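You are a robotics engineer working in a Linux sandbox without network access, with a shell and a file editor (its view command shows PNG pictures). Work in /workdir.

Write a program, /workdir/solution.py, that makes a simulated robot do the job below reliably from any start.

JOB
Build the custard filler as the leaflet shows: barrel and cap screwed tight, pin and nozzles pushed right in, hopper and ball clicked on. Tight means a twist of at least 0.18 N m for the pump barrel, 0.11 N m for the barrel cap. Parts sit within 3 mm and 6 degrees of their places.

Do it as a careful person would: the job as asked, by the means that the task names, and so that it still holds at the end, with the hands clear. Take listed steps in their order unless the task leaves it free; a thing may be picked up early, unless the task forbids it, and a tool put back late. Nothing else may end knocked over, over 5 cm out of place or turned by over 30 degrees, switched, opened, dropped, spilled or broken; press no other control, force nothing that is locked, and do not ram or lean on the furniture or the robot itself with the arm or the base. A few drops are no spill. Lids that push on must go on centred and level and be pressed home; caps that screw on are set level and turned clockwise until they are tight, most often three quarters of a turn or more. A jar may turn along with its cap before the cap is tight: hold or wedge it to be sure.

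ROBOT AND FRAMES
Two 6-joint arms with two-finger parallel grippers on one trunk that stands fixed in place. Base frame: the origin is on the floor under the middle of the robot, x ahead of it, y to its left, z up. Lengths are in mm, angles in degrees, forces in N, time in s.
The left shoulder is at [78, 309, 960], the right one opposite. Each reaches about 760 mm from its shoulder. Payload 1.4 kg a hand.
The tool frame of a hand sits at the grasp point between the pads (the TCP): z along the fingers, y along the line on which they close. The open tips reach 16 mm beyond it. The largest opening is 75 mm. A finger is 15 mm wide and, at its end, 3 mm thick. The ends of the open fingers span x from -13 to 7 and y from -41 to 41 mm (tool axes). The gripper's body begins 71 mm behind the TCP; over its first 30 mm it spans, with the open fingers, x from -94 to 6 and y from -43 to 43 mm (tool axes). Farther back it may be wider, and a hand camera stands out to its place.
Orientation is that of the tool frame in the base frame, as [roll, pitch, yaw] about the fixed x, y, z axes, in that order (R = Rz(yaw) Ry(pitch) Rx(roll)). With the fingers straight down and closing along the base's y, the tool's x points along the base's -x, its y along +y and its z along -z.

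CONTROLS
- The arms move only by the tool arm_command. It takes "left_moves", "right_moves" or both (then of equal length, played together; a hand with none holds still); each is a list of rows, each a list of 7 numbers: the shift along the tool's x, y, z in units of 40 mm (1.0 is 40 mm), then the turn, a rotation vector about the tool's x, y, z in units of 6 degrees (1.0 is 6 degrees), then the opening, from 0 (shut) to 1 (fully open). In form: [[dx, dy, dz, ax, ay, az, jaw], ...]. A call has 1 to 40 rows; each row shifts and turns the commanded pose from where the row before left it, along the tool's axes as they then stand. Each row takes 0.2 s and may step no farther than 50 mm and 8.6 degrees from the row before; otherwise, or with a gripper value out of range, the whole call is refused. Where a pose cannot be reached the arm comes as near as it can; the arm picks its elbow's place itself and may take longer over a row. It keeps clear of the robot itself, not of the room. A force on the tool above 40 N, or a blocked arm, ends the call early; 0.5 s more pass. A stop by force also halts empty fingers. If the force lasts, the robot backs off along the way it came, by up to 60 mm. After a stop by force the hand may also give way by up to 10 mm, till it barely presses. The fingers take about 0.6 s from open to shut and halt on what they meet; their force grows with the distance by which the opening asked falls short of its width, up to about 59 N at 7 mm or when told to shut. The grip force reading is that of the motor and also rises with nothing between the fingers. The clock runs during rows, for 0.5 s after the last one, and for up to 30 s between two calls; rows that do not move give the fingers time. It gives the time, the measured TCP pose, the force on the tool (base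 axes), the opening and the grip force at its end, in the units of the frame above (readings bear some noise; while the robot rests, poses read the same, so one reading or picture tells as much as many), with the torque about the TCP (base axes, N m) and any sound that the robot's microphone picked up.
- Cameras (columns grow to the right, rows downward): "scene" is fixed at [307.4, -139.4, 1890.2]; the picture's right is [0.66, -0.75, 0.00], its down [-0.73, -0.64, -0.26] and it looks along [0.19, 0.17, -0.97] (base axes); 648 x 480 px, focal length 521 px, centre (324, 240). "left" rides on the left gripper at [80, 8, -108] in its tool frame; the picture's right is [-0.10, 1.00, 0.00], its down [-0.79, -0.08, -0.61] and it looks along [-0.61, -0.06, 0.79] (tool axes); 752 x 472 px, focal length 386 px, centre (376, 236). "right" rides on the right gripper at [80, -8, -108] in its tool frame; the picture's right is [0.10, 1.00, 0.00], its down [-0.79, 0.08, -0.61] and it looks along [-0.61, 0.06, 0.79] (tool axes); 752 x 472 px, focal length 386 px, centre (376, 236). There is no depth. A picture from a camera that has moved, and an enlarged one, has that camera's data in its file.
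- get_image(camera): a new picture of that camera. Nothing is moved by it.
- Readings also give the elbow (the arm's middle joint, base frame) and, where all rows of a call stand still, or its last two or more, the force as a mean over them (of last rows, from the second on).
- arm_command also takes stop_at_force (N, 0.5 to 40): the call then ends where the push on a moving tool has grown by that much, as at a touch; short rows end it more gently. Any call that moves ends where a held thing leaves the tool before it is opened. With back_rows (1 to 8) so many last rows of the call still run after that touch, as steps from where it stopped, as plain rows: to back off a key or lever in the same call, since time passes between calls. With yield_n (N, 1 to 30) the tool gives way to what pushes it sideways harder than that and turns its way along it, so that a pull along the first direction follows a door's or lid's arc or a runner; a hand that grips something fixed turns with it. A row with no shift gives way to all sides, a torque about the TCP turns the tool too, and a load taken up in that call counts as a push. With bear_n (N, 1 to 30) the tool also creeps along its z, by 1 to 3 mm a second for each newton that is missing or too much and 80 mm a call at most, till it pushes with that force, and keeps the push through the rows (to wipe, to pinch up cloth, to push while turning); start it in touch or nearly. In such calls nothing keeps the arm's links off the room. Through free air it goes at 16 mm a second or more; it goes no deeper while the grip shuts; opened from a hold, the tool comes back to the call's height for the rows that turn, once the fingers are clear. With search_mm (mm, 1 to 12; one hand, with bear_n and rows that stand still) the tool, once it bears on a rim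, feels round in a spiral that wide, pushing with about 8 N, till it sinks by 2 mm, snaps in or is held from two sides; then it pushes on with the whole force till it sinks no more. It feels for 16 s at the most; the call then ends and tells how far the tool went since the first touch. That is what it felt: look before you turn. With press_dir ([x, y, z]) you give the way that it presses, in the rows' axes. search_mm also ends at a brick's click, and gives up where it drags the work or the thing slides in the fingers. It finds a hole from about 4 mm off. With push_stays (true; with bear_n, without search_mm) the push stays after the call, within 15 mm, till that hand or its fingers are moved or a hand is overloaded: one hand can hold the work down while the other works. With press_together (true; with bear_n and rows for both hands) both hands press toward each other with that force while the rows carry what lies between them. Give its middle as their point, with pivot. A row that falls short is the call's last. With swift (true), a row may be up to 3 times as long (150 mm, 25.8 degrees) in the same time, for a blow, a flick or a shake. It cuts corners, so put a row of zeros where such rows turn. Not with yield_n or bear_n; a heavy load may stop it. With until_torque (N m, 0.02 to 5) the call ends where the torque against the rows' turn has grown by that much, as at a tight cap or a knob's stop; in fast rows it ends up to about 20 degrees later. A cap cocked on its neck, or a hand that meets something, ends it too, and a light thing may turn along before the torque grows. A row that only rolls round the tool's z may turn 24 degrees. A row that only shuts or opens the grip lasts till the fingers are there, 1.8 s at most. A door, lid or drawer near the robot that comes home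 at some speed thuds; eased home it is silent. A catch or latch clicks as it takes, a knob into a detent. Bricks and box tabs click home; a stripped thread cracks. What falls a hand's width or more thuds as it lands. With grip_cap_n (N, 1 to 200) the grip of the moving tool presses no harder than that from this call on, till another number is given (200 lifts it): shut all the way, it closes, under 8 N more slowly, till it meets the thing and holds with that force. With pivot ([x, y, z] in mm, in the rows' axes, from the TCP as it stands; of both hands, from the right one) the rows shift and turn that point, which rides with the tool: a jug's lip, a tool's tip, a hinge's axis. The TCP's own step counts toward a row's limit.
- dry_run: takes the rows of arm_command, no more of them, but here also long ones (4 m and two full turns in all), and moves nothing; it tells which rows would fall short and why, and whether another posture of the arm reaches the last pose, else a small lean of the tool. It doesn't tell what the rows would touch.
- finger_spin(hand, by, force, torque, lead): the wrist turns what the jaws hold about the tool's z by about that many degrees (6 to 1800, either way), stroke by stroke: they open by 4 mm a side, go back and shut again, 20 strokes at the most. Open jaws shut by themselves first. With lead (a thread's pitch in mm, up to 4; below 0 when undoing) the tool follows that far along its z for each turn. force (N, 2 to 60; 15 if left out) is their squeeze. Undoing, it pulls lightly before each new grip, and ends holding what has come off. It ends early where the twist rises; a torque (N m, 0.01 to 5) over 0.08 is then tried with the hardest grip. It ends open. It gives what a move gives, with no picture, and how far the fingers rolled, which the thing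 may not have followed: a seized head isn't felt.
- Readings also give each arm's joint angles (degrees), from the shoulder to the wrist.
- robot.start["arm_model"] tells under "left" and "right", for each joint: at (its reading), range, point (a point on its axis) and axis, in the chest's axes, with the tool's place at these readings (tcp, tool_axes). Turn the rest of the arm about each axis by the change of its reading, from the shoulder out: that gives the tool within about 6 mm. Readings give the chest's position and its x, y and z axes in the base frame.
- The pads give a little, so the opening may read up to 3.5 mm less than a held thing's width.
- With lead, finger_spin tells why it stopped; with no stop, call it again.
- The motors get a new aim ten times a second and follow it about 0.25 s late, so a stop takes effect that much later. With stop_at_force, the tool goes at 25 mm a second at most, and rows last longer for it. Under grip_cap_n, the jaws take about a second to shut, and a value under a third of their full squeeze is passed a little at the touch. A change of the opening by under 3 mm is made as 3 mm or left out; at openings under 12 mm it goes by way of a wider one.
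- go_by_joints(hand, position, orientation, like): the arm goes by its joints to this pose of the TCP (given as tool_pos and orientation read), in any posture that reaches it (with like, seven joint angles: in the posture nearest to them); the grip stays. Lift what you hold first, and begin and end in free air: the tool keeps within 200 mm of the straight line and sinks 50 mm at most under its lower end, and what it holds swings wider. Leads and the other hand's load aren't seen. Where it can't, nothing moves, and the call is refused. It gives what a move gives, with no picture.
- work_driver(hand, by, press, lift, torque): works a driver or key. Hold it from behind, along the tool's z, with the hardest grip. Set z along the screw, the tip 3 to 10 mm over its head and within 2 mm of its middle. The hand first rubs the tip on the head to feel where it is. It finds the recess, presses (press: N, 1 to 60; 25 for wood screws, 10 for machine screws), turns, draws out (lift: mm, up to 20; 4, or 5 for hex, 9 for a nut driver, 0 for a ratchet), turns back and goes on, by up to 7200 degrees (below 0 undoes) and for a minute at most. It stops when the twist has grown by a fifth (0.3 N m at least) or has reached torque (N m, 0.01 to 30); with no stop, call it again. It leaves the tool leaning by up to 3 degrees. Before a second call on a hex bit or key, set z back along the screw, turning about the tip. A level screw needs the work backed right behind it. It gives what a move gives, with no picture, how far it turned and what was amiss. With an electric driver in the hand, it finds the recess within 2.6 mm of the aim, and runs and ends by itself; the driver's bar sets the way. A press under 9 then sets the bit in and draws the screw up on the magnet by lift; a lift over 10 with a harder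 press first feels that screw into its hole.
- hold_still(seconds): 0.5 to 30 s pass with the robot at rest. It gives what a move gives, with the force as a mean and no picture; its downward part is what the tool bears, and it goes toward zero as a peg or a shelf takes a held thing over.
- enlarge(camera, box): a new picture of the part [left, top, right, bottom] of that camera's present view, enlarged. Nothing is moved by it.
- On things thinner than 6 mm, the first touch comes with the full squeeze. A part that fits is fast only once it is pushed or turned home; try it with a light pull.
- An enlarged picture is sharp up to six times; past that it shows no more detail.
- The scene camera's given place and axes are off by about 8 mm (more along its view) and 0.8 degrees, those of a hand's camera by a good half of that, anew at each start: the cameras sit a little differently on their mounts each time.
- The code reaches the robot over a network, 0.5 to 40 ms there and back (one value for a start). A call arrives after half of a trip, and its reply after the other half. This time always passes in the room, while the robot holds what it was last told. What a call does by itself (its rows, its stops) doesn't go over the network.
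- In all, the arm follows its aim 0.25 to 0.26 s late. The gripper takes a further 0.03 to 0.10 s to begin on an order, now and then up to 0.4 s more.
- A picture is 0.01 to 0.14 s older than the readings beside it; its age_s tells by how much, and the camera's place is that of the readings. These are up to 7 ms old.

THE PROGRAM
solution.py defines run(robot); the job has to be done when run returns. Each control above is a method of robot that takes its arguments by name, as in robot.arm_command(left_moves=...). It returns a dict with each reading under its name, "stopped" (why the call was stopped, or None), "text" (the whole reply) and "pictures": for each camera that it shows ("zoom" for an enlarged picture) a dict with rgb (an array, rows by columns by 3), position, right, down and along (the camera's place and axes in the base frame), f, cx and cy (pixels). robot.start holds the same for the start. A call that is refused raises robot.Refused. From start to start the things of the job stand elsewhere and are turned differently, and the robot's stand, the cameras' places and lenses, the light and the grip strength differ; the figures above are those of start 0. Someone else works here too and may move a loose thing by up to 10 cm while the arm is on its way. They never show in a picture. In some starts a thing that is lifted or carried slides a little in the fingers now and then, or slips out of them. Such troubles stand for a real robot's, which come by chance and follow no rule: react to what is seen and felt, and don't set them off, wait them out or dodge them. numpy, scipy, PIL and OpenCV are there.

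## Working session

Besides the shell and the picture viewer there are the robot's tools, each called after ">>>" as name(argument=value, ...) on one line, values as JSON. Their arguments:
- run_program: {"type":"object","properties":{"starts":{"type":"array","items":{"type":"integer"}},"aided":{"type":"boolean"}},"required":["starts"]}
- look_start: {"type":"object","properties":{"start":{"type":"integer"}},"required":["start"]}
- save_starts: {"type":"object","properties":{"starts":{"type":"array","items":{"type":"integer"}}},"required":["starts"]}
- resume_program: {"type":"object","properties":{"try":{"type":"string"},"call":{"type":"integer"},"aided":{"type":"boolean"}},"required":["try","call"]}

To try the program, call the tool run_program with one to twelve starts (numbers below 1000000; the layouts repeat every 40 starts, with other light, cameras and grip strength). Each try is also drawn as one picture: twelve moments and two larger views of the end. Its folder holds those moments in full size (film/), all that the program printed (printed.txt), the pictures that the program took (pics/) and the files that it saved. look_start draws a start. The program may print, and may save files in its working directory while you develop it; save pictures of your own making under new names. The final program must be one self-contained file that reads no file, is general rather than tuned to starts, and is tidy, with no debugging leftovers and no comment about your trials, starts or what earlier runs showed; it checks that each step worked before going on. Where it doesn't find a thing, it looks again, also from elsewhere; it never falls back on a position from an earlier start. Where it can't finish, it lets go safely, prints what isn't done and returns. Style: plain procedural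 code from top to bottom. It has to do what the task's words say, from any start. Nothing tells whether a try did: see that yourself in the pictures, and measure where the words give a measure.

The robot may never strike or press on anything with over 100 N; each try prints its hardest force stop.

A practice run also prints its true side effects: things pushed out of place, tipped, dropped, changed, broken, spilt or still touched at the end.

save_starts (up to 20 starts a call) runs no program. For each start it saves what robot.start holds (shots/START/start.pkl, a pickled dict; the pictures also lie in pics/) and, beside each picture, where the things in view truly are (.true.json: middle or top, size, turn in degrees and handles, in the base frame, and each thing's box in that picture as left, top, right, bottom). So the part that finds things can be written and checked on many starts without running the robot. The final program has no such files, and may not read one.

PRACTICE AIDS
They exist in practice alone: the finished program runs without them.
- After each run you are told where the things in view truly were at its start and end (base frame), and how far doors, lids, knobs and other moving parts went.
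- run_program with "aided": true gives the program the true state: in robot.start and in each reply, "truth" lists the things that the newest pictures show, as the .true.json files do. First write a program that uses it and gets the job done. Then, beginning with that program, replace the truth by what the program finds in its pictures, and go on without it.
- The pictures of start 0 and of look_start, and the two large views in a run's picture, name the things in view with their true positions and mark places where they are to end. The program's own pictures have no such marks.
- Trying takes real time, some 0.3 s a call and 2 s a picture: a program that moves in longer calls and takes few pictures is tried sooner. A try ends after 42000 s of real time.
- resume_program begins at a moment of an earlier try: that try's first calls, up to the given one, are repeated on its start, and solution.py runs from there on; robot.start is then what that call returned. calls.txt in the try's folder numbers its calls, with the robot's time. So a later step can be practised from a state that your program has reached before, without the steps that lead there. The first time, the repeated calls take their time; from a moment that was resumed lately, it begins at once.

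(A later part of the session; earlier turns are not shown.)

```bash
cd /workdir/dev; cat src/a_geometry.py src/b_kit.py
```

```text
"""Builds the custard filler of the leaflet.

The hand cameras find each part by laying a model's edges on the picture. The same fit, with the part in the
fingers and its seat in one view, steers it in, and afterwards tells whether it is home.

Lengths are in mm, angles in degrees, forces in N and torques in N m. Poses are 4 x 4 matrices. The body's frame
has its origin on the board under the post, x toward the pump, y away from the nozzles and z up.
"""
import heapq
import itertools

import cv2
import numpy as np
from scipy.optimize import least_squares
from scipy.spatial import ConvexHull
from scipy.spatial.transform import Rotation


class Trouble(Exception):
    """Something did not go as planned."""


# ---------------------------------------------------------------- poses

X, Y, Z = np.eye(3)


def pose(rotation, position):
    result = np.zeros(np.broadcast_shapes(np.shape(rotation)[:-2], np.shape(position)[:-1]) + (4, 4))
    result[..., :3, :3], result[..., :3, 3], result[..., 3, 3] = rotation, position, 1
    return result


def shift(position):
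    return pose(np.eye(3), position)


def turn(axis, angle=1.0):
    """A turn about an axis through the origin; a list of angles gives a list of poses."""
    return pose(Rotation.from_rotvec(np.multiply.outer(angle, axis), degrees=True).as_matrix(), np.zeros(3))


def inverse(frame):
    back = np.swapaxes(frame[..., :3, :3], -1, -2)
    return pose(back, -(back @ frame[..., :3, 3:])[..., 0])


def carried(frame, points):
    """The points of a frame, given in the frame that holds it."""
    return np.asarray(points, float) @ frame[:3, :3].T + frame[:3, 3]


def twist(numbers):
    """The pose of a shift and a rotation vector."""
    return shift(numbers[:3]) @ turn(numbers[3:6])


def untwist(frame):
    return np.concatenate([frame[..., :3, 3], Rotation.from_matrix(frame[..., :3, :3]).as_rotvec(degrees=True)], -1)


def pointing(heading, tilt):
    """The tool with its fingers tilted from straight down toward a heading, the camera behind them."""
    return turn(Z, heading) @ turn(Y, 180 - tilt)


def length(vector):
    return np.linalg.norm(vector, axis=-1)


# ---------------------------------------------------------------- shapes: lists of convex or turned solids

def hull(corners, sharp=True):
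    """A convex solid with flat faces. One that is not sharp shows only the edges that lie on its silhouette."""
    corners = np.array(corners, float)
    skin = ConvexHull(corners)
    joins = sorted((*sorted(np.delete(face, k)), i, j) for i, face in enumerate(skin.simplices)
                   for k, j in enumerate(skin.neighbors[i])
                   if j > i and skin.equations[i, :3] @ skin.equations[j, :3] < (0.97 if sharp else 0.9999))
    edges, faces = corners[np.array(joins)[:, :2]], skin.equations[np.array(joins)[:, 2:]]
    return dict(frame=np.eye(4), planes=np.unique(skin.equations.round(5), axis=0), middle=corners.mean(0), opaque=True,
                radius=length(corners - corners.mean(0)).max(), **(dict(lines=edges) if sharp else dict(folds=(edges, faces))))


def box(x0, x1, y0, y1, z0, z1):
    return hull([[x, y, z] for x in (x0, x1) for y in (y0, y1) for z in (z0, z1)])


def rounded(x, y, z, radius):
    """Points round a level rectangle from -x to x and from -y to y, with rounded corners."""
    angles = np.radians([0, 30, 60, 90])
    corner = np.c_[x - radius * (1 - np.cos(angles)), y - radius * (1 - np.sin(angles)), z + 0 * angles]
    return np.vstack([corner, corner[::-1] * [-1, 1, 1], corner * [-1, -1, 1], corner[::-1] * [1, -1, 1]])


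def lathe(profile, frame=np.eye(4), opaque=True):
    """A solid turned about z from (radius, height) corners; a third entry marks a corner that shows no edge."""
    profile = np.array([(*corner, 0)[:3] for corner in profile], float)
    section = np.vstack([profile[:, :2] + nudge for nudge in ([0, 0], [-0.01, 0], [0, 0.01])])
    section[section[:, 0] <= 0, 0] = -50
    low, high = profile[:, 1].min(), profile[:, 1].max()
    return dict(frame=frame, profile=profile, section=ConvexHull(section).equations, middle=Z * (low + high) / 2,
                radius=np.hypot(profile[:, 0].max(), (high - low) / 2), opaque=opaque)


def tube(outer, inner, low, high, frame=np.eye(4), opaque=True):
    return lathe([(inner, low), (outer, low), (outer, high), (inner, high), (inner, low, 1)], frame, opaque)


def sphere(radius, height):
    """A sphere whose middle lies on z, with a flat foot at the origin."""
    angles = np.linspace(-np.arcsin(height / radius), np.pi / 2, 12)
    return dict(lathe([(radius * np.cos(a), height + radius * np.sin(a), 1) for a in angles]), sphere=(radius, height))


def hoop(radius, wire, height):
    """A level ring of round wire; wire is the wire's radius."""
    return dict(tube(radius + wire, radius - wire, height - wire, height + wire, opaque=False), hoop=(radius, wire, height))


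def placed(shape, frame):
    return [{**solid, 'frame': frame @ solid['frame']} for solid in shape]


def distance(shape, points, far=60):
    """About how far the points lie outside a shape, up to far; below zero inside it."""
    flat = points.reshape(-1, 3)
    result = np.full(len(flat), float(far))
    for solid in shape:
        offset = flat - carried(solid['frame'], solid['middle'])
        near = np.flatnonzero(np.einsum('ij,ij->i', offset, offset) < (solid['radius'] + far) ** 2)
        local = carried(np.linalg.inv(solid['frame']), flat[near])
        if 'planes' in solid:
            outside = local @ solid['planes'][:, :3].T + solid['planes'][:, 3]
        else:
            outside = np.c_[length(local[:, :2]), local[:, 2]] @ solid['section'][:, :2].T + solid['section'][:, 2]
        result[near] = np.minimum(result[near], outside.max(1))
    return result.reshape(points.shape[:-1])


def outline(shape, eye, step):
    """Points along the edges of a shape as seen from eye, and the directions of those edges."""
    points, directions = [np.zeros((0, 3))], [np.zeros((0, 3))]
    for solid in shape:
        frame, lines = solid['frame'], list(solid.get('lines', []))
        local, circles = carried(np.linalg.inv(frame), eye), []
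        if 'folds' in solid:
            edges, faces = solid['folds']
            lines.extend(edges[np.prod(faces @ [*local, 1], 1) < 0])
        elif 'sphere' in solid:
            radius, height = solid['sphere']
            sight = local - height * Z
            frame = frame @ pose(Rotation.align_vectors([sight], [Z])[0].as_matrix(), height * Z)
            circles = [(radius * np.sqrt(1 - min(1, radius ** 2 / (sight @ sight))), radius ** 2 / length(sight))]
        elif 'hoop' in solid:
            radius, wire, height = solid['hoop']
            spin = turn(Z, np.linspace(0, 360, int(2 * np.pi * radius / step) + 4)[1:])
            middles, along = radius * spin[:, :3, 0] + height * Z, spin[:, :3, 1]
            across = np.cross(along, local - middles)
            points += [carried(frame, middles + side * across / length(across)[:, None]) for side in (wire, -wire)]
            directions += [along @ frame[:3, :3].T] * 2
        elif 'profile' in solid:
            circles = [(radius, height) for radius, height, smooth in solid['profile'] if radius > 0 and not smooth]
            for (r0, z0, _), (r1, z1, _) in zip(solid['profile'], solid['profile'][1:]):
                graze = (r0 + (r1 - r0) / (z1 - z0) * (local[2] - z0)) / length(local[:2]) if z1 > z0 + 0.3 else 1
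                if abs(graze) < 1:
                    for angle in np.arctan2(local[1], local[0]) + np.array([1, -1]) * np.arccos(graze):
                        lines.append([[r * np.cos(angle), r * np.sin(angle), z] for r, z in ((r0, z0), (r1, z1))])
        for radius, height in circles:
            angles = np.linspace(0, 2 * np.pi, int(2 * np.pi * radius / step) + 4)[1:]
            cos, sin = np.cos(angles), np.sin(angles)
            points.append(carried(frame, np.c_[radius * cos, radius * sin, height + 0 * cos]))
            directions.append(np.c_[-sin, cos, 0 * cos] @ frame[:3, :3].T)
        for line in lines:
            start, end = carried(frame, line)
            count = max(1, int(length(end - start) / step))
            points.append(start + np.outer((np.arange(count) + 0.5) / count, end - start))
            directions.append(np.tile((end - start) / length(end - start), (count, 1)))
    return np.vstack(points), np.vstack(directions)


def hidden(shape, points, eye, slack):
    """Which points a shape hides from eye, when it is shrunk by slack (or grown, if that is below zero)."""
    result = np.zeros(len(points), bool)
    span = length(eye - points)
    rays = (points - eye) / span[:, None]
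    for solid in shape:
        middle = carried(solid['frame'], solid['middle']) - eye
        near = np.flatnonzero(middle @ middle - (rays @ middle) ** 2 < (solid['radius'] + 3) ** 2)
        if not solid['opaque'] or not len(near):
            continue
        back = np.linalg.inv(solid['frame'])
        p = carried(back, points[near])
        v = carried(back, eye) - p
        with np.errstate(divide='ignore', invalid='ignore'):
            if 'planes' in solid:
                speed = v @ solid['planes'][:, :3].T
                t = -(p @ solid['planes'][:, :3].T + solid['planes'][:, 3] + slack) / speed
                result[near] |= np.where(speed < 0, t, 0).max(1).clip(0) < np.where(speed >= 0, t, 1).min(1).clip(None, 1)
                continue
            first = max(6 * slack, 0) / span[near]
            for (r0, z0, _), (r1, z1, _) in zip(solid['profile'], solid['profile'][1:]):
                if z0 == z1:
                    t = (z0 - p[:, 2]) / v[:, 2]
                    r = length(p[:, :2] + t[:, None] * v[:, :2])
                    result[near] |= (t > first) & (t < 1) & (r >= min(r0, r1)) & (r < max(r0, r1) - slack)
                    continue
                k = (r1 - r0) / (z1 - z0)
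                r = r0 + k * (p[:, 2] - z0) - slack * np.sign(z1 - z0) * np.hypot(1, k)
                a = v[:, 0] ** 2 + v[:, 1] ** 2 - (k * v[:, 2]) ** 2
                b = p[:, 0] * v[:, 0] + p[:, 1] * v[:, 1] - r * k * v[:, 2]
                root = np.sqrt(b * b - a * (p[:, 0] ** 2 + p[:, 1] ** 2 - r * r))
                for t in ((-b - root) / a, (-b + root) / a):
                    z = p[:, 2] + t * v[:, 2]
                    result[near] |= (t > first) & (t < 1) & (z > min(z0, z1)) & (z < max(z0, z1))
    return result


# ---------------------------------------------------------------- the kit

ALONG_Y = turn(X, -90)
INLET, PUMP = -80, 70
BODY = [
    box(-119.4, 124.4, -129.3, 39.2, 2.2, 11.6), box(-109.6, 103.9, -31, 31, 11.6, 61.5),
    *[lathe([(16.9, 61.5), (16.9, 79.5, 1), (15.6, 82), (11.9, 82), (11.9, 70, 1), (0, 70)], shift([x, 0, 0]))
      for x in (INLET, PUMP)],
    *[lathe([(0, -31), (8.9, -31, 1), (8.9, -56), (11.2, -56), (11.2, -31)], shift([x, 0, 43.6]) @ ALONG_Y)
      for x in (35, 85)],
    box(-11.8, 11.8, -15.7, 15.7, 61.5, 185.6), box(-15, -11.8, -15.7, 15.7, 170.6, 206),
    box(-11.8, 11.8, -15.7, -8.7, 185.6, 206), box(-11.8, 11.8, 8.7, 15.7, 185.6, 206),
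    lathe([(5, -15.7)], shift([0, 0, 194]) @ ALONG_Y),
    *[box(20, 100, y - 1.4, y + 1.4, 11.6, 16.6) for y in (-123.7, -60.5)],
    *[box(x - 1.5, x + 1.5, -121.2, -63, 11.6, 16.6) for x in (6.5, 113.5)]]

# Upright parts have their origin in the middle of their foot, the handle in its hole, and the pin and the nozzles
# in the shoulder that seats, with y along the way in. rest: the origin's height over the board. axis: what the part
# is round about. colour: the logarithms of red / green, blue / green and brightness, each against the board's wood.
KIT = {
    'hopper': dict(rest=0, axis=Z, colour=(-0.08, 0.08, 0.0), shape=[
        lathe([(0, 0), (21.9, 0), (21.9, 32, 1)]),
        lathe([(0, 32), (21.9, 32, 1), (52.4, 82.7, 1), (52.4, 108.8), (49, 108.8), (49, 83, 1), (0, 83)])]),
    'lid': dict(rest=0, axis=Z, colour=(-0.75, 0.25, 0.0), shape=[
        lathe([(0, 7), (54, 7), (54, 10.4), (0, 10.4)]), lathe([(0, 10.4), (50, 10.4, 1), (0, 12)]),
        lathe([(0, 11.6), (9.9, 11.6), (12, 27.9), (10.3, 30), (0, 30)])]),
    'tray': dict(rest=0, axis=None, colour=(-0.12, 0.22, -1.1), shape=[
        dict(hull(np.vstack([rounded(50 - k, 28.1 - k, z, 5.7 - k) for k, z in ((2.3, 0), (0, 2.3), (0, 15.8), (2.2, 18))]), False),
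             lines=np.roll(rounded(47.6, 26.3, 18, 3), 1, 0).reshape(4, 4, 3)[:, :2])]),
    'handle': dict(rest=16, axis=None, colour=(-0.11, 0.18, -0.2), shape=[
        box(-10.7, 127.8, -7.6, 7.6, -7.67, 7.67),
        lathe([(3.9, 7.7), (3.9, 21.7, 1), (2.5, 24), (0, 24)], shift([118.2, 0, 0])),
        *[lathe([(5, y)], ALONG_Y) for y in (-7.6, 7.6)]]),
    'cap': dict(rest=0, axis=Z, colour=(-0.11, 0.2, -0.9), shape=[
        lathe([(0, 0.2), (27.65, 0.2), (27.65, 18), (6.9, 18), (6.9, 12, 1), (0, 12)])]),
    'ball': dict(rest=0, axis=Z, colour=(0.8, 0.15, -0.9), shape=[sphere(16.5, 15)]),
    'ring': dict(rest=7, axis=Z, colour=(-0.6, -0.25, -0.5), shape=[
        lathe([(18, 0.4), (24, 0.4), (24, 7.35), (23.45, 8), (18.6, 8), (18, 7.35, 1), (18, 0.4, 1)])]),
    'collar': dict(rest=0, axis=Z, colour=(0.05, -0.75, -0.2), shape=[
        lathe([(6.65, 0.4), (13, 0.2), (13, 13.2), (12.45, 14), (7.6, 14), (6.65, 12.7), (6.65, 0.4, 1)])]),
    'cone': dict(rest=0, axis=Z, colour=(-0.38, 0.68, -0.8), shape=[
        lathe([(0, 0), (8.5, 0), (10, 2, 1), (10, 6), (0, 6)]), lathe([(5.95, 6), (5.95, 23, 1), (5.1, 25), (0, 25)])]),
    'pin': dict(rest=20, axis=Y, colour=(0.09, -0.58, -0.3), shape=[
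        lathe([(0, -16), (7.87, -16), (8.8, -14.85), (8.8, -0.2), (0, -0.2)], ALONG_Y),
        lathe([(3.98, 0), (3.98, 36.6), (1.5, 42), (0, 42)], ALONG_Y)]),
    'nozzle': dict(rest=20, axis=Y, colour=(-0.13, 0.2, 0.15), shape=[
        lathe([(0, -18.1), (5.9, -18.1), (9.8, -14), (9.8, 0), (0, 0)], ALONG_Y),
        lathe([(7, 0), (7, 22.5), (0, 22.5)], ALONG_Y),
        lathe([(0, -60.6), (2, -60.6), (3.05, -56.3), (3.05, -18.1)], ALONG_Y)]),
    'piston': dict(rest=0, axis=Z, colour=(-0.11, 0.2, 0.0), shape=[
        lathe([(0, 0.1), (16.5, 0.1), (16.5, 13.9), (0, 13.9)]),
        lathe([(6, 13.9), (6, 70.6, 1), (5.15, 73), (0, 73)])]),
    'spring': dict(rest=0, axis=Z, colour=(-0.1, 0.18, -0.1), shape=[
        hoop(14.8, 1.2, 1.2), hoop(14.8, 1.2, 28.8), lathe([(0, 2), (15.8, 2, 1), (15.8, 28, 1), (0, 28)], opaque=False)]),
    'barrel': dict(rest=0, axis=Z, colour=(-0.1, 0.15, -0.1), shape=[tube(22, 19.2, 0.2, 75, opaque=False)]),
}


def kind(name):
    return KIT[name.split()[0]]


def filling(shape, low, high, count):
    """Points spread evenly over where the distance from a shape lies between low and high."""
    edges = outline(shape, np.array([300.0, 200, 100]), 3)[0]
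    points = np.random.default_rng(0).uniform(edges.min(0) - max(high, 0), edges.max(0) + max(high, 0), (6000, 3))
    gap = distance(shape, points)
    return points[(gap > low) & (gap < high)][:count]


def grounded(part, at):
    """A pose of a part, raised or lowered until it just touches the level z = 0."""
    return shift(-carried(at, part['edges'])[:, 2].min() * Z) @ at


# The tilts about x in which a part may lie after a fall.
FALLS = dict(hopper=(70,), handle=(0, 90, -90), ring=(0,), collar=(90,), cone=(103,), pin=(-7,), nozzle=(0,),
             piston=(100,), spring=(90,), barrel=(90,))

for key, part in KIT.items():
    part['inside'], part['around'] = filling(part['shape'], -99, -0.5, 24), filling(part['shape'], 6, 12, 24)
    part['skin'], part['edges'] = filling(part['shape'], -2, 0, 60), outline(part['shape'], 500 * X, 1)[0]
    part['middle'], part['foot'] = part['skin'].mean(0), grounded(part, np.eye(4))
    part['lies'] = [shift(part['rest'] * Z)] + [grounded(part, turn(X, tilt)) for tilt in FALLS.get(key, ())]
```

```bash
cd /workdir/dev; cat src/c_vision.py
```

```text
# ---------------------------------------------------------------- fitting shapes to pictures
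# A picture carries its camera's pose in the base frame, and the shape of the hand that hides some of it.

def project(picture, points):
    local = carried(inverse(picture['pose']), points)
    scale = picture['f'] / np.maximum(local[..., 2:], 1e-3)
    return local[..., :2] * scale + [picture['cx'] - 0.5, picture['cy'] - 0.5]


def in_view(picture, points, blockers):
    pixels, eye = project(picture, points), picture['pose'][:3, 3]
    seen = ((pixels > 3) & (pixels < np.array(picture['rgb'].shape[1::-1]) - 4)).all(1)
    seen[seen] = ~hidden(picture['hand'], points[seen], eye, -1.2)
    seen[seen] = ~hidden(blockers, points[seen], eye, 0.25)
    return seen


def visible_edges(picture, shape, blockers, spacing):
    """Points on the shape's edges that the picture should show, their pixels and the edges' normals there."""
    eye = picture['pose'][:3, 3]
    away = length(carried(shape[0]['frame'], shape[0]['middle']) - eye)
    points, directions = outline(shape, eye, spacing * max(away, 80) / picture['f'])
    seen = in_view(picture, points, shape + blockers)
    pixels = project(picture, points[seen])
    along = project(picture, points[seen] + 0.1 * directions[seen]) - pixels
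    return points[seen], pixels, along[:, ::-1] * [-1, 1] / (length(along)[:, None] + 1e-9)


def gradients(picture):
    if 'gradients' not in picture:
        smooth = cv2.GaussianBlur(np.sqrt(picture['rgb'].astype('f4') + 20) * 24, (0, 0), 0.9)
        picture['gradients'] = [cv2.Sobel(smooth, cv2.CV_32F, k, 1 - k, scale=1 / 8) for k in (1, 0)]
        picture['grain'] = max(1.0, 2.5 * float(np.median(length(picture['gradients'][0][::4, ::4]))))
    return picture['gradients']


def edge_maps(picture, blur):
    """How much each pixel looks like an edge, for eight directions of its normal. Kept in bytes, as hundredths."""
    if 'maps' not in picture:
        gx, gy = gradients(picture)
        xx, xy, yy = (cv2.GaussianBlur(np.einsum('ijk,ijk->ij', a, b), (0, 0), 0.7)
                      for a, b in ((gx, gx), (gx, gy), (gy, gy)))
        across = [np.sqrt(np.maximum(0, cos * cos * xx + 2 * cos * sin * xy + sin * sin * yy))
                  for angle in np.arange(8) * np.pi / 8 for cos, sin in [np.float32([np.cos(angle), np.sin(angle)])]]
        picture['maps'] = {0: [np.int8(100 * np.maximum(0, across[k] - 1.5 * across[k - 4]) / (across[k] + 2 * picture['grain']))
                               for k in range(8)]}
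    maps = picture['maps']
    if blur not in maps:
        peaked = [cv2.GaussianBlur(m, (0, 0), blur) - cv2.blur(m, (int(8 * blur + 9) | 1,) * 2) for m in np.float32(maps[0])]
        maps[blur] = np.int8(np.rint(blur * np.array(peaked)).clip(-127, 127))
    return maps[blur]


def edge_score(picture, pixels, normals, blur):
    """How well edge points lie on the picture's edges; the points run along the last axis but one."""
    maps = edge_maps(picture, blur)
    way = np.rint(np.arctan2(normals[..., 1], normals[..., 0]) * 8 / np.pi).astype(int) % 8
    at = np.rint(pixels.clip(0, np.array(maps.shape[:0:-1]) - 1)).astype(int)
    return maps[way, at[..., 1], at[..., 0]].sum(-1) / 100


def match(picture, pixels, normals, sigma):
    """For each edge point: how far along its normal the picture's edge lies, and how sure that is (0 to 1)."""
    gx, gy = gradients(picture)
    steps = np.arange(-int(3 * sigma + 2.5), int(3 * sigma + 2.5) + 1)
    nx, ny, along, across = normals[:, :1], normals[:, 1:], 0, 0
    for side in (-1.5, 0, 1.5):
        x, y = np.float32(pixels[:, :1] + steps * nx + side * ny), np.float32(pixels[:, 1:] + steps * ny - side * nx)
        a, b = cv2.remap(gx, x, y, cv2.INTER_CUBIC), cv2.remap(gy, x, y, cv2.INTER_CUBIC)
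        across = across + (a * nx[..., None] + b * ny[..., None]) / 3
        along = along + (a * ny[..., None] - b * nx[..., None]) / 3
    before, here, after = (length(across)[:, k:len(steps) - 2 + k] for k in range(3))
    peak = (here > before) & (here >= after)
    offset = steps[1:-1] + np.where(peak, 0.5 * (before - after) / np.minimum(before - 2 * here + after, -1e-6), 0)
    strength = np.maximum(0, here - 1.5 * length(along)[:, 1:-1]) ** 2 / (here ** 2 + (1.5 * picture['grain']) ** 2)
    weight = peak * strength * np.sqrt(here / (here.max(1)[:, None] + 1e-6)) * np.exp(-0.5 * (offset / sigma) ** 2)
    total = weight.sum(1)
    return (weight * offset).sum(1) / (total + 1e-9), total / (total + 0.15)


def fit(pictures, shape, guess, frame, spread, blockers=()):
    """Moves a shape from a guessed pose until its edges lie on those of the pictures.

    spread tells how far off the guess may be: shifts along the axes of frame, then turns about them.
    Gives the pose and the share of its edges that were found.
    """
    spread = np.array(spread, float)

    def moved(x):
        return frame @ twist(x * spread) @ inverse(frame)

    def linearise(x, spacing):
        views, now = [], moved(x)
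        nudges = [moved(x + 0.01 * unit) @ inverse(now) for unit in np.eye(6)]
        for picture in pictures:
            points, pixels, normals = visible_edges(picture, placed(shape, now @ guess), list(blockers), spacing)
            if len(points):
                slopes = np.stack([project(picture, carried(nudge, points)) - pixels for nudge in nudges], 2) / 0.01
                views.append((picture, pixels, normals, slopes))
        return views

    rng, x = np.random.default_rng(0), np.zeros(6)
    views = linearise(x, 5)
    total = sum(len(view[1]) for view in views)
    if total < 10:
        return guess, 0.0
    metric = sum(np.einsum('iak,ial->kl', view[3], view[3]) for view in views) / total
    size = np.sqrt(np.trace(metric))
    views = [(picture, *(array[keep] for array in arrays)) for picture, *arrays in views
             for keep in [rng.random(len(arrays[0])) < 300 / total]]

    def best(trials, blur, count):
        score = sum(edge_score(picture, pixels + (trials @ slopes.reshape(-1, 6).T).reshape(len(trials), -1, 2),
                               normals, blur) for picture, pixels, normals, slopes in views)
        return trials[np.argsort(0.0015 * (trials ** 2).sum(1) - score / min(total, 300))[:count]]

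    trials = rng.normal(size=(int(np.clip(120 * size, 500, 4000)), 6)) * 1.3 * (spread > 0)
    for blur in [b for b in (6, 3, 3, 1.5, 1.5, 1.5) if b <= max(1.5, size / 2.5)]:
        trials = best(trials, blur, 25)
        scatter = np.linalg.cholesky(np.linalg.inv(metric * 6 / blur ** 2 + 3 * np.eye(6)))
        trials = np.vstack([trials, np.repeat(trials, 20, 0) + rng.normal(size=(500, 6)) @ scatter.T * (spread > 0)])
    x, quality = best(trials, 1.5, 1)[0], 0.0
    for sigma in (2.5, 1.5, 1.0, 1.0):
        stiffness, pull, weights = np.eye(6), -x, []
        for picture, pixels, normals, slopes in linearise(x, 5):
            offset, weight = match(picture, pixels, normals, sigma)
            rows = np.einsum('ia,iak->ik', normals, slopes)
            stiffness = stiffness + 0.4 * rows.T @ (rows * weight[:, None])
            pull = pull + 0.4 * rows.T @ (weight * offset)
            weights.extend(weight)
        x, quality = x + np.linalg.solve(stiffness, pull), sum(weights) / (len(weights) + 5)
    return twist(untwist(moved(x) @ guess)), quality


def peaks(places, scores, apart, count):
    """The indices of the best places that lie some way apart."""
    found, scores = [], scores.copy()
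    while len(found) < count and scores.max(initial=0) > 0:
        found.append(scores.argmax())
        scores[length(places - places[found[-1]]) < apart] = 0
    return found


def colours(picture, points):
    """The logarithms of red / green, blue / green and brightness where the picture shows the points."""
    if 'colours' not in picture:
        red, green, blue = np.log(cv2.GaussianBlur(picture['rgb'].astype('f4'), (0, 0), 1.2) + 12).transpose(2, 0, 1)
        picture['colours'] = np.dstack([red - green, blue - green, green])
    at = np.rint(project(picture, points).clip(0, np.array(picture['rgb'].shape[1::-1]) - 1)).astype(int)
    return picture['colours'][at[..., 1], at[..., 0]]
```

```bash
cd /workdir/dev; cat src/d_arm.py
```

```text
# ---------------------------------------------------------------- the robot and the room

SIDE, OTHER = {'left': 1, 'right': -1}, {'left': 'right', 'right': 'left'}
LOWEST, HIGHEST = np.array([[-148, -88, 20, -88, 2, -118], [173, 118, 175, 88, 178, 118]])
FOREARM, CROOK = np.hypot(245, 60), np.degrees(np.arctan2(60, 245))
STIFFNESS = np.radians([80, 80, 80, 10, 10, 10])  # N m for each degree that a joint is short of its aim
FRICTION_LAG = np.array([0.27, 0.8, 0.8, 0.6, 0.4, 0.45])
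STRAIN = 172  # an aim much farther than this from the tool counts as a blocked arm
BACKLASH = np.array([0.17, 0, 0, 0, 0.12, 0])
HOME = np.array([-20, -8, 100, 80, 90, 0.0])
STAND = [box(-90, 190, -420, 420, 825, 895), lathe([(0, 895), (30, 895), (30, 1900), (0, 1900)], shift([-20, 0, 0]))]

KNUCKLE = [(7.9, 0, -13), (7.9, 6.4, -13), (-29.5, 0, -12), (-29.5, 3, -13)]
HEEL = [(8.7, 0, -56), (8.7, 24, -56), (-39, 0, -27), (-39, 24, -56)]
FINGER = [KNUCKLE + [(7.2, 0, 15.5), (7.2, 2.2, 14.2), (-4.7, 0, 16.5), (-4, 2.2, 15.5)],
          KNUCKLE + HEEL + [(8.7, 18, -42.6)], HEEL + [(-94, 0, -43), (-94, 0, -56), (-94, 24, -56)]]
FINGERS = {side: [hull(np.array(piece) * [1, side, 1]) for piece in FINGER] for side in (1, -1)}
PALM = box(-95, 9, -62, 62, -101, -55)
FINGER_POINTS = np.unique(np.vstack([outline(FINGERS[1][:1], Z, 8)[0], outline(FINGERS[1][1:], Z, 22)[0],
                                     *FINGER]).round(), axis=0)
HAND_BALLS = np.array([(x, y, -83, 14) for x in range(-82, 0, 19) for y in (-31, -10, 10, 31)]
                      + [(-44, 0, -120, 44), (-44, 0, -166, 44), (85, 0, -114, 26), (55, 0, -128, 16), (25, 0, -138, 16)])
FINGER_EDGES = [[(7.22, 2.11, 14.13), (7.88, 6.34, -12.82), (8.67, 17.89, -42.58)],
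                [(-4.7, -0.11, 16.44), (-16.85, -0.15, 2.89), (-28.4, 0.45, -11.04), (-38.96, 0.57, -26.72)],
                [(7.22, 2.11, 14.13), (6.76, 0, 15.3), (-4.7, -0.11, 16.44)]]

# What the program knows. world: the poses of the body and the board, of the loose parts, and (in the body's frame)
# of the fitted ones. arms: each arm's aim, readings and calibration, and what it holds.
controls = None
world = {}
arms = {}


def links(hand, joints):
    """The frames that the six joints carry, and last the tool's; the joints' axes are in joint_axes."""
    joints = np.asarray(joints, float) - [0, 0, 90, 0, 90, 0]
    origins = [(60, 300 * SIDE[hand], 960), (20, 0, 0), (0, 0, 264), (245, 0, 60), (74, 0, 0), (0, 0, 0)]
    frames = [np.eye(4)]
    for k, (origin, axis) in enumerate(zip(origins, joint_axes(hand))):
        frames.append(frames[-1] @ shift(origin) @ turn(axis, joints[..., k]))
    return frames[1:] + [frames[-1] @ shift([166.3, 0, -44]) @ turn(Y, 90)]


def joint_axes(hand):
    return [-SIDE[hand] * Z, Y, Y, Y, SIDE[hand] * Z, -SIDE[hand] * X]


def joints_for(hand, tool):
    """The joint angles for a pose of the tool; out of reach, the elbow comes out straight."""
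    side = SIDE[hand]
    x, y, z, position = np.moveaxis(tool[..., :3, :], -1, 0)
    wrist = position - 166.3 * z - 44 * x - [60, 300 * side, 960]
    heading = np.arctan2(wrist[..., 1], wrist[..., 0])
    ahead = np.stack([np.cos(heading), np.sin(heading), 0 * heading], -1)
    pitch = np.arctan2((z * ahead).sum(-1), z[..., 2]) % (2 * np.pi)
    yaw = np.arcsin(np.cross(ahead, z)[..., 2].clip(-1, 1))
    out, up = length(wrist[..., :2]) - 20 - 74 * np.sin(pitch), wrist[..., 2] - 74 * np.cos(pitch)
    elbow = np.arccos(((out ** 2 + up ** 2 - 264 ** 2 - FOREARM ** 2) / (2 * 264 * FOREARM)).clip(-1, 1))
    shoulder = np.arctan2(out, up) - np.arctan2(FOREARM * np.sin(elbow), 264 + FOREARM * np.cos(elbow))
    top = np.sin(pitch)[..., None] * Z - np.cos(pitch)[..., None] * ahead
    roll = np.arctan2((top * y).sum(-1), -(top * x).sum(-1))
    angles = [-side * heading, shoulder, elbow, pitch - shoulder - elbow, side * yaw, -side * roll]
    return np.degrees(np.stack(angles, -1)) + [0, 0, CROOK, -CROOK, 90, 0]


def room_in_joints(joints):
    """How far the joints are from their limits."""
    return np.minimum(joints - LOWEST, HIGHEST - joints).min(-1)


def tool_of(hand):
    return links(hand, arms[hand]['joints'] + arms[hand]['offsets'])[-1]


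def hand_shape(gap):
    return [PALM] + [solid for side in (1, -1) for solid in placed(FINGERS[side], shift([0, side * gap / 2, 0]))]


def arm_balls(frames):
    """The middles and radii of balls that cover the forearm, the wrist and the hand without its fingers."""
    balls = [(2, (245 * k / 6, 0, 60 * k / 6, 42)) for k in range(7)] + [(3, (35, 0, 50, 40)), (3, (74, 0, 62, 40))]
    balls += [(6, ball) for ball in HAND_BALLS]
    middles = np.stack([frames[k][..., :3, :] @ [*ball[:3], 1] for k, ball in balls], -2)
    return middles, np.array([ball[3] for _, ball in balls])


def arm_shape(hand):
    """The shape of a forearm and its hand as they stand."""
    frames = links(hand, arms[hand]['joints'] + arms[hand]['offsets'])
    balls = [placed([sphere(radius, radius)], shift(middle - radius * Z))[0] for middle, radius in zip(*arm_balls(frames))]
    return balls + placed(hand_shape(arms[hand]['gap']), frames[6])


def things(without=()):
    """The shape of the body and of all parts that stand about or are fitted."""
    poses = {**world['loose'], **{name: world['body'] @ seat for name, seat in world['fitted'].items()}}
    shape = [] if 'body' in without else placed(BODY, world['body'])
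    return shape + [solid for name, at in poses.items() if name not in without
                    for solid in placed(kind(name)['shape'], at)]


def clearance(hand, joints, gap, shape, load=np.zeros((0, 3)), touch=False):
    """For each posture: how far the arm, and a load (points in the tool's frame), keep from a shape and the room.

    Fingertips that are to touch something only count when they go into it.
    """
    frames = links(hand, joints)
    fingers = FINGER_POINTS + [0, gap / 2, 0]
    local, (middles, radii) = np.vstack([fingers, fingers * [1, -1, 1], load]), arm_balls(frames)
    points = np.hstack([middles, local @ frames[6][:, :3, :3].transpose(0, 2, 1) + frames[6][:, None, :3, 3]])
    other_arm = arms[OTHER[hand]]['stays'] or [box(-100, 300, *np.sort(-SIDE[hand] * np.array([220, 460])), 915, 1350)]
    on_board = carried(inverse(world['board']), points)
    leaflet = np.maximum(180 + 0.3 * on_board[..., 2] - on_board[..., 1], on_board[..., 2] - 300)
    gaps = np.minimum.reduce([distance(shape + world['unseen'] + STAND, points, 80), on_board[..., 2], leaflet,
                              distance(other_arm, points, 100) - 20])
    tips = np.r_[0 * radii, local[:, 2] >= 0] * touch
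    return (gaps + tips * (18 + 3 * gaps) - np.r_[radii, np.zeros(len(local))]).min(1)


# ---------------------------------------------------------------- moving
# The joints are springs with friction. Each move therefore aims a little past its goal, by the lag that the joint
# last showed in that direction, and a push is made by aiming as far past the contact as the force takes.

def note(reply):
    """Takes in the readings of a reply."""
    world['snaps'] += 'snap' in str(reply.get('heard'))
    for hand, arm in arms.items():
        rotation = Rotation.from_euler('xyz', reply[hand + '_orientation'], degrees=True).as_matrix()
        angles = np.delete(reply[hand + '_joint angles'], 2)
        # The pose reading is finer than the angle readings, except where the elbow is almost straight.
        errors = untwist(inverse(links(hand, angles + np.eye(7, 6))[-1]) @ pose(rotation, reply[hand + '_tool_pos']))
        errors *= [0.4, 0.4, 0.4, 1, 1, 1]
        slopes = errors[6] - errors[:6]
        arm['read'] = angles + np.linalg.solve(slopes @ slopes.T + np.eye(6), slopes @ errors[6])
        arm['joints'] = np.clip(arm.get('joints', arm['read']), arm['read'] - BACKLASH, arm['read'] + BACKLASH)
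        arm['gap'] = reply[hand + '_finger_gap']
        arm['force'] = np.array(reply.get(hand + '_mean force') or reply[hand + '_force'])
        arm['torque'] = np.array(reply[hand + '_ft_torque'])
    return reply


def set_aim(hand, joints):
    """Goes to a posture close by with the absolute command, after which the arm's aim is known exactly."""
    tool = links(hand, joints)[-1]
    angles = Rotation.from_matrix(tool[:3, :3]).as_euler('xyz', degrees=True)
    note(controls.go_by_joints(hand=hand, position=tool[:3, 3].tolist(), orientation=angles.tolist()))
    arms[hand].update(aim=np.array(joints), aim_known=True, rested=False)


def on_aim(hand):
    """In free air: whether the arm follows its aim as it should."""
    return arms[hand]['aim_known'] and np.abs(arms[hand]['aim'] - arms[hand]['read']).max() < 3.5


def play(hand, aims, **options):
    """Runs through the aims (joint angles), a row for each. Gives the last reply."""
    arm, path = arms[hand], [arms[hand]['aim']]
    arm['rested'] = False
    for aim in np.clip(aims, LOWEST - 5 * np.eye(6)[2], HIGHEST):
        step = untwist(inverse(links(hand, path[-1])[-1]) @ links(hand, aim)[-1])
        path.extend(np.linspace(path[-1], aim, int(max(length(step[:3]) / 44, length(step[3:]) / 7.8)) + 2)[1:])
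    tools = links(hand, path)[-1]
    rows = np.c_[untwist(inverse(tools[:-1]) @ tools[1:]) / [40, 40, 40, 6, 6, 6], [arm['jaw'] / 75] * (len(path) - 1)]
    for first in range(0, len(rows), 40):
        reply = note(controls.arm_command(**{hand + '_moves': rows[first:first + 40].tolist()}, **options))
        if reply['stopped']:
            for either in arms.values():  # a stop drops the aims of both arms
                either.update(aim=either['read'], aim_known=False)
            return reply
        arm['aim_known'] &= 'out of reach' not in reply['text']
    arm['aim'] = path[-1]
    return reply


def resting(hand):
    """The aim that leaves each joint where it is, in the middle of what its friction holds."""
    return arms[hand]['read'] + (arms[hand]['lag'][0] - arms[hand]['lag'][1]) / 2


def relax(hand):
    """Takes any push off."""
    arm = arms[hand]
    play(hand, np.linspace(arm['aim'], resting(hand), 8 if np.abs(arm['aim'] - arm['read']).max() > 5 else 2)[1:])


def open_jaw(hand, opening):
    if arms[hand]['held']:
        relax(hand)
    arms[hand].update(jaw=min(opening, 75), held=None)
    play(hand, [arms[hand]['aim']])


def shut_jaw(hand, force):
    arms[hand]['jaw'] = 0
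    play(hand, [resting(hand)] * 3, grip_cap_n=force)


def follow(hand, path, **options):
    """Moves along true postures, leading each joint by its lag."""
    arm = arms[hand]
    path = np.vstack([arm['joints'], path - arm['offsets']])
    steps, moving = np.diff(path, axis=0), np.abs(path - path[0]).max(0) > 0.12
    ways = np.where(np.abs(steps) > 0.01, np.sign(steps), np.sign(path[-1] - path[0]))
    aims = path[1:] + ways * (np.where(ways > 0, *arm['lag']) + BACKLASH)
    reply = play(hand, np.where(moving, [*aims, aims[-1]], resting(hand)), **options)
    return reply, ways[-1] * (np.abs(path[-1] - path[0]) > 0.6)


def glide(hand, goal, speed=60, learn=False, **options):
    """Moves the tool in a straight line. In free air it can learn the joints' lag on the way."""
    arm, start = arms[hand], tool_of(hand)
    step = untwist(inverse(start) @ goal)
    count = int(max(length(step[:3]), 4 * length(step[3:])) / (0.2 * speed)) + 1
    tools = np.array([start @ twist(step * k / count) for k in range(1, count + 1)])
    reply, ways = follow(hand, joints_for(hand, tools), **options)
    log('    glide', (joints_for(hand, goal) - joints_for(hand, start)).round(1), 'err', (joints_for(hand, goal) - arm['joints'] - arm['offsets']).round(2), 'aim-read', (arm['aim'] - arm['read']).round(2), 'L' * learn)  #dev
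    if learn and on_aim(hand):
        lag = np.clip((arm['aim'] - arm['read']) * ways, -1, 2.5)
        arm['lag'] += 0.5 * np.array([ways > 0, ways < 0]) * (lag - arm['lag'])
    return reply


def settle(hand, goal, way=-Z):
    """Comes to rest at a pose after a short run-up in every joint, ready to go on along way."""
    if not on_aim(hand):
        log('RESYNC', (arms[hand]['aim'] - arms[hand]['read']).round(1))  #dev
        set_aim(hand, arms[hand]['read'])
    joints = joints_for(hand, goal)
    run_up = joints - joints_for(hand, shift(-12 * way) @ goal)
    run_up = np.where(run_up < -0.02, -1, 1) * np.maximum(np.abs(run_up), [0.45, 0.8, 0.8, 0.8, 0.8, 0.8])
    follow(hand, np.linspace(arms[hand]['joints'] + arms[hand]['offsets'], joints - run_up, 3)[1:])
    glide(hand, goal, 35, learn=True)


def descend(hand, goal):
    """Comes down to a pose. On the last bit the joints already bear on their friction, and follow one to one."""
    arm = arms[hand]
    glide(hand, shift(5 * Z) @ goal, 40)
    play(hand, [arm['aim'] + joints_for(hand, goal) - arm['joints'] - arm['offsets']] * 2)


def levers(hand, point):
    """How far a point of the hand moves for a degree of each joint, and about which axes it turns."""
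    frames = links(hand, arms[hand]['joints'] + arms[hand]['offsets'])
    axes = np.array([frame[:3, :3] @ axis for frame, axis in zip(frames, joint_axes(hand))])
    return np.radians(np.cross(axes, point - np.array(frames[:6])[:, :3, 3])), axes


def trim(hand, point, target):
    """Sets the wrist so that the shoulder alone will bring a point of the tool down onto a target.

    Joints at rest stay stuck, which makes this finer than a move of the whole arm.
    """
    arm, extra = arms[hand], np.zeros(6)
    for count in range(7):
        here = carried(tool_of(hand), point)
        moves, needed = levers(hand, here)[0], np.zeros(6)
        needed[[1, 3, 4]] = np.linalg.solve(moves[[1, 3, 4]].T, target - here)
        misses = length(moves[:, :2]) * np.abs(needed) * [0, 0, 0, 1, 1, 0]
        log('    trim', (needed * length(moves[:, :2]))[3:5].round(2), (here - target)[2].round(1))  #dev
        if misses.max() < 0.5 + 0.1 * count:
            return
        if count == 0:
            ways = np.where(needed < 0, -1, 1)
            lags = np.where(ways > 0, *arm['lag']) + BACKLASH
        extra += 0.5 * needed * (count > 0) * (misses > 0.45)
        goal = arm['joints'] + needed + extra
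        aims = [goal - ways * (lags + 0.8)] * 2 + [goal + ways * lags] * 2
        play(hand, np.where(misses > 0.45, aims, resting(hand)))


def push(hand, tool, point, forces, **options):
    """Aims at a pose of the tool, and past it by what it takes to push at a point with each force in turn."""
    arm, joints = arms[hand], joints_for(hand, tool)
    ways = np.clip(20 * (joints_for(hand, shift(forces[0] / length(forces[0])) @ tool) - joints), -1, 1)
    bends = np.asarray(forces) @ np.degrees(levers(hand, point)[0]).T / 1000 / STIFFNESS
    return play(hand, joints - arm['offsets'] + ways * np.where(ways > 0, *arm['lag']) + bends, **options)


def backward(tool):
    """The level direction from the fingers toward the camera's side."""
    direction = (tool[:3, 0] - tool[:3, 2]) * [1, 1, 0]
    return direction / length(direction)


def load_of(hand):
    arm = arms[hand]
    return carried(arm['grip'], kind(arm['held'])['skin']) if arm['held'] else np.zeros((0, 3))


def route(hand, goal):
    """Postures that lead to a goal posture clear of everything, going up and over where need be.

    A load is kept over the board as far as that can be done.
    """
    arm, shape, load = arms[hand], things(), load_of(hand)
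    nodes = [arm['joints'] + arm['offsets'], goal]
    ends = links(hand, nodes)[-1]
    end_room = clearance(hand, nodes, arm['gap'], shape, load)
    cruise = world['board'][2, 3] + 125 + length(load).max(initial=20).clip(None, 70)  # over the tallest loose part
    for tool, posture in zip(ends, list(nodes)):
        inward = ([60, 300 * SIDE[hand], 0] - tool[:3, 3]) * [1, 1, 0]
        for up in (0, 40, 90, 150, 220):
            for aside in (0 * Z, 0.12 * inward, 0.3 * inward, -0.3 * inward, 60 * backward(tool),
                          (45 + up / 2) * SIDE[hand] * Y)[up == 0:]:
                nodes.append(np.clip(joints_for(hand, shift(up * Z + aside) @ tool), LOWEST + 3, HIGHEST - 3))
        nodes.append(np.r_[posture[0], HOME[1:]])
    tools, gaps = links(hand, nodes)[-1], {}
    overboard = np.maximum(0, -110 - carried(inverse(world['board']), tools[:, :3, 3])[:, 1]) * bool(arm['held'])

    def span(a, b):
        return length(tools[a, :3, 3] - tools[b, :3, 3]) + 2 * np.abs(nodes[a] - nodes[b]).max()

    def free(a, b, widening, climb):
        """Whether the way climbs enough from both ends, and is clear by a margin that widens with the distance from them."""
        joints = np.linspace(nodes[a], nodes[b], int(span(a, b) / 18) + 2)
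        points = links(hand, joints)[-1][:, :3, 3]
        offsets = points[:, None] - ends[:, :3, 3]
        if any(points[:, 2] < np.minimum(cruise, (ends[:, 2, 3] - 15 + climb * length(offsets[..., :2])).min(1))):
            return False
        if (a, b) not in gaps:
            gaps[a, b] = clearance(hand, joints, arm['gap'], shape, load)
        return all(gaps[a, b] >= np.minimum(26, (end_room - 2 + widening * length(offsets)).min(1)))

    for demands in ((0.15, 0.6), (0.06, 0.6), (0.06, 0.25), (0, 0.25)):
        queue, reached = [(0, 0, [0])], set()
        while queue:
            _, so_far, way = heapq.heappop(queue)
            if way[-1] in reached or (way[1:] and not free(*sorted(way[-2:]), *demands)):
                continue
            if way[-1] == 1:
                return [nodes[k] for k in way]
            reached.add(way[-1])
            for k in set(range(len(nodes))) - reached:
                cost = so_far + span(way[-1], k) + 30 + 8 * overboard[k] * (k != 1)
                heapq.heappush(queue, (cost + 1.5 * span(k, 1), cost, way + [k]))
    raise Trouble('there is no free way for the %s arm' % hand)


def travel(hand, goal):
    """Goes to a pose of the tool, or to a posture, by a free way. The other arm goes home first, unless it has to stay."""
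    arm, other = arms[hand], arms[OTHER[hand]]
    if not other['home'] and not other['stays']:
        travel(OTHER[hand], HOME)
    if not on_aim(hand):
        log('RESYNC', (arm['aim'] - arm['read']).round(1))  #dev
        set_aim(hand, arm['read'])
    posture = goal if goal is HOME else joints_for(hand, goal)
    if room_in_joints(posture) < -2:
        raise Trouble('the %s arm cannot reach where it has to go' % hand)
    stops, path = route(hand, posture), []
    for a, b in zip(stops, stops[1:]):
        step = untwist(inverse(links(hand, a)[-1]) @ links(hand, b)[-1])
        count = int(max(length(step[:3]) / 30, length(step[3:]) / 5.5, np.abs(b - a).max() / 7)) + 2
        share = np.arange(1, count + 1) / count
        path.extend(a + np.outer(share - np.sin(2 * np.pi * share) / 10, b - a))
    arm['home'] = False
    reply, _ = follow(hand, np.array(path))
    if reply['stopped']:
        raise Trouble('the %s arm %s' % (hand, reply['stopped']))
    arm['home'] = goal is HOME
```

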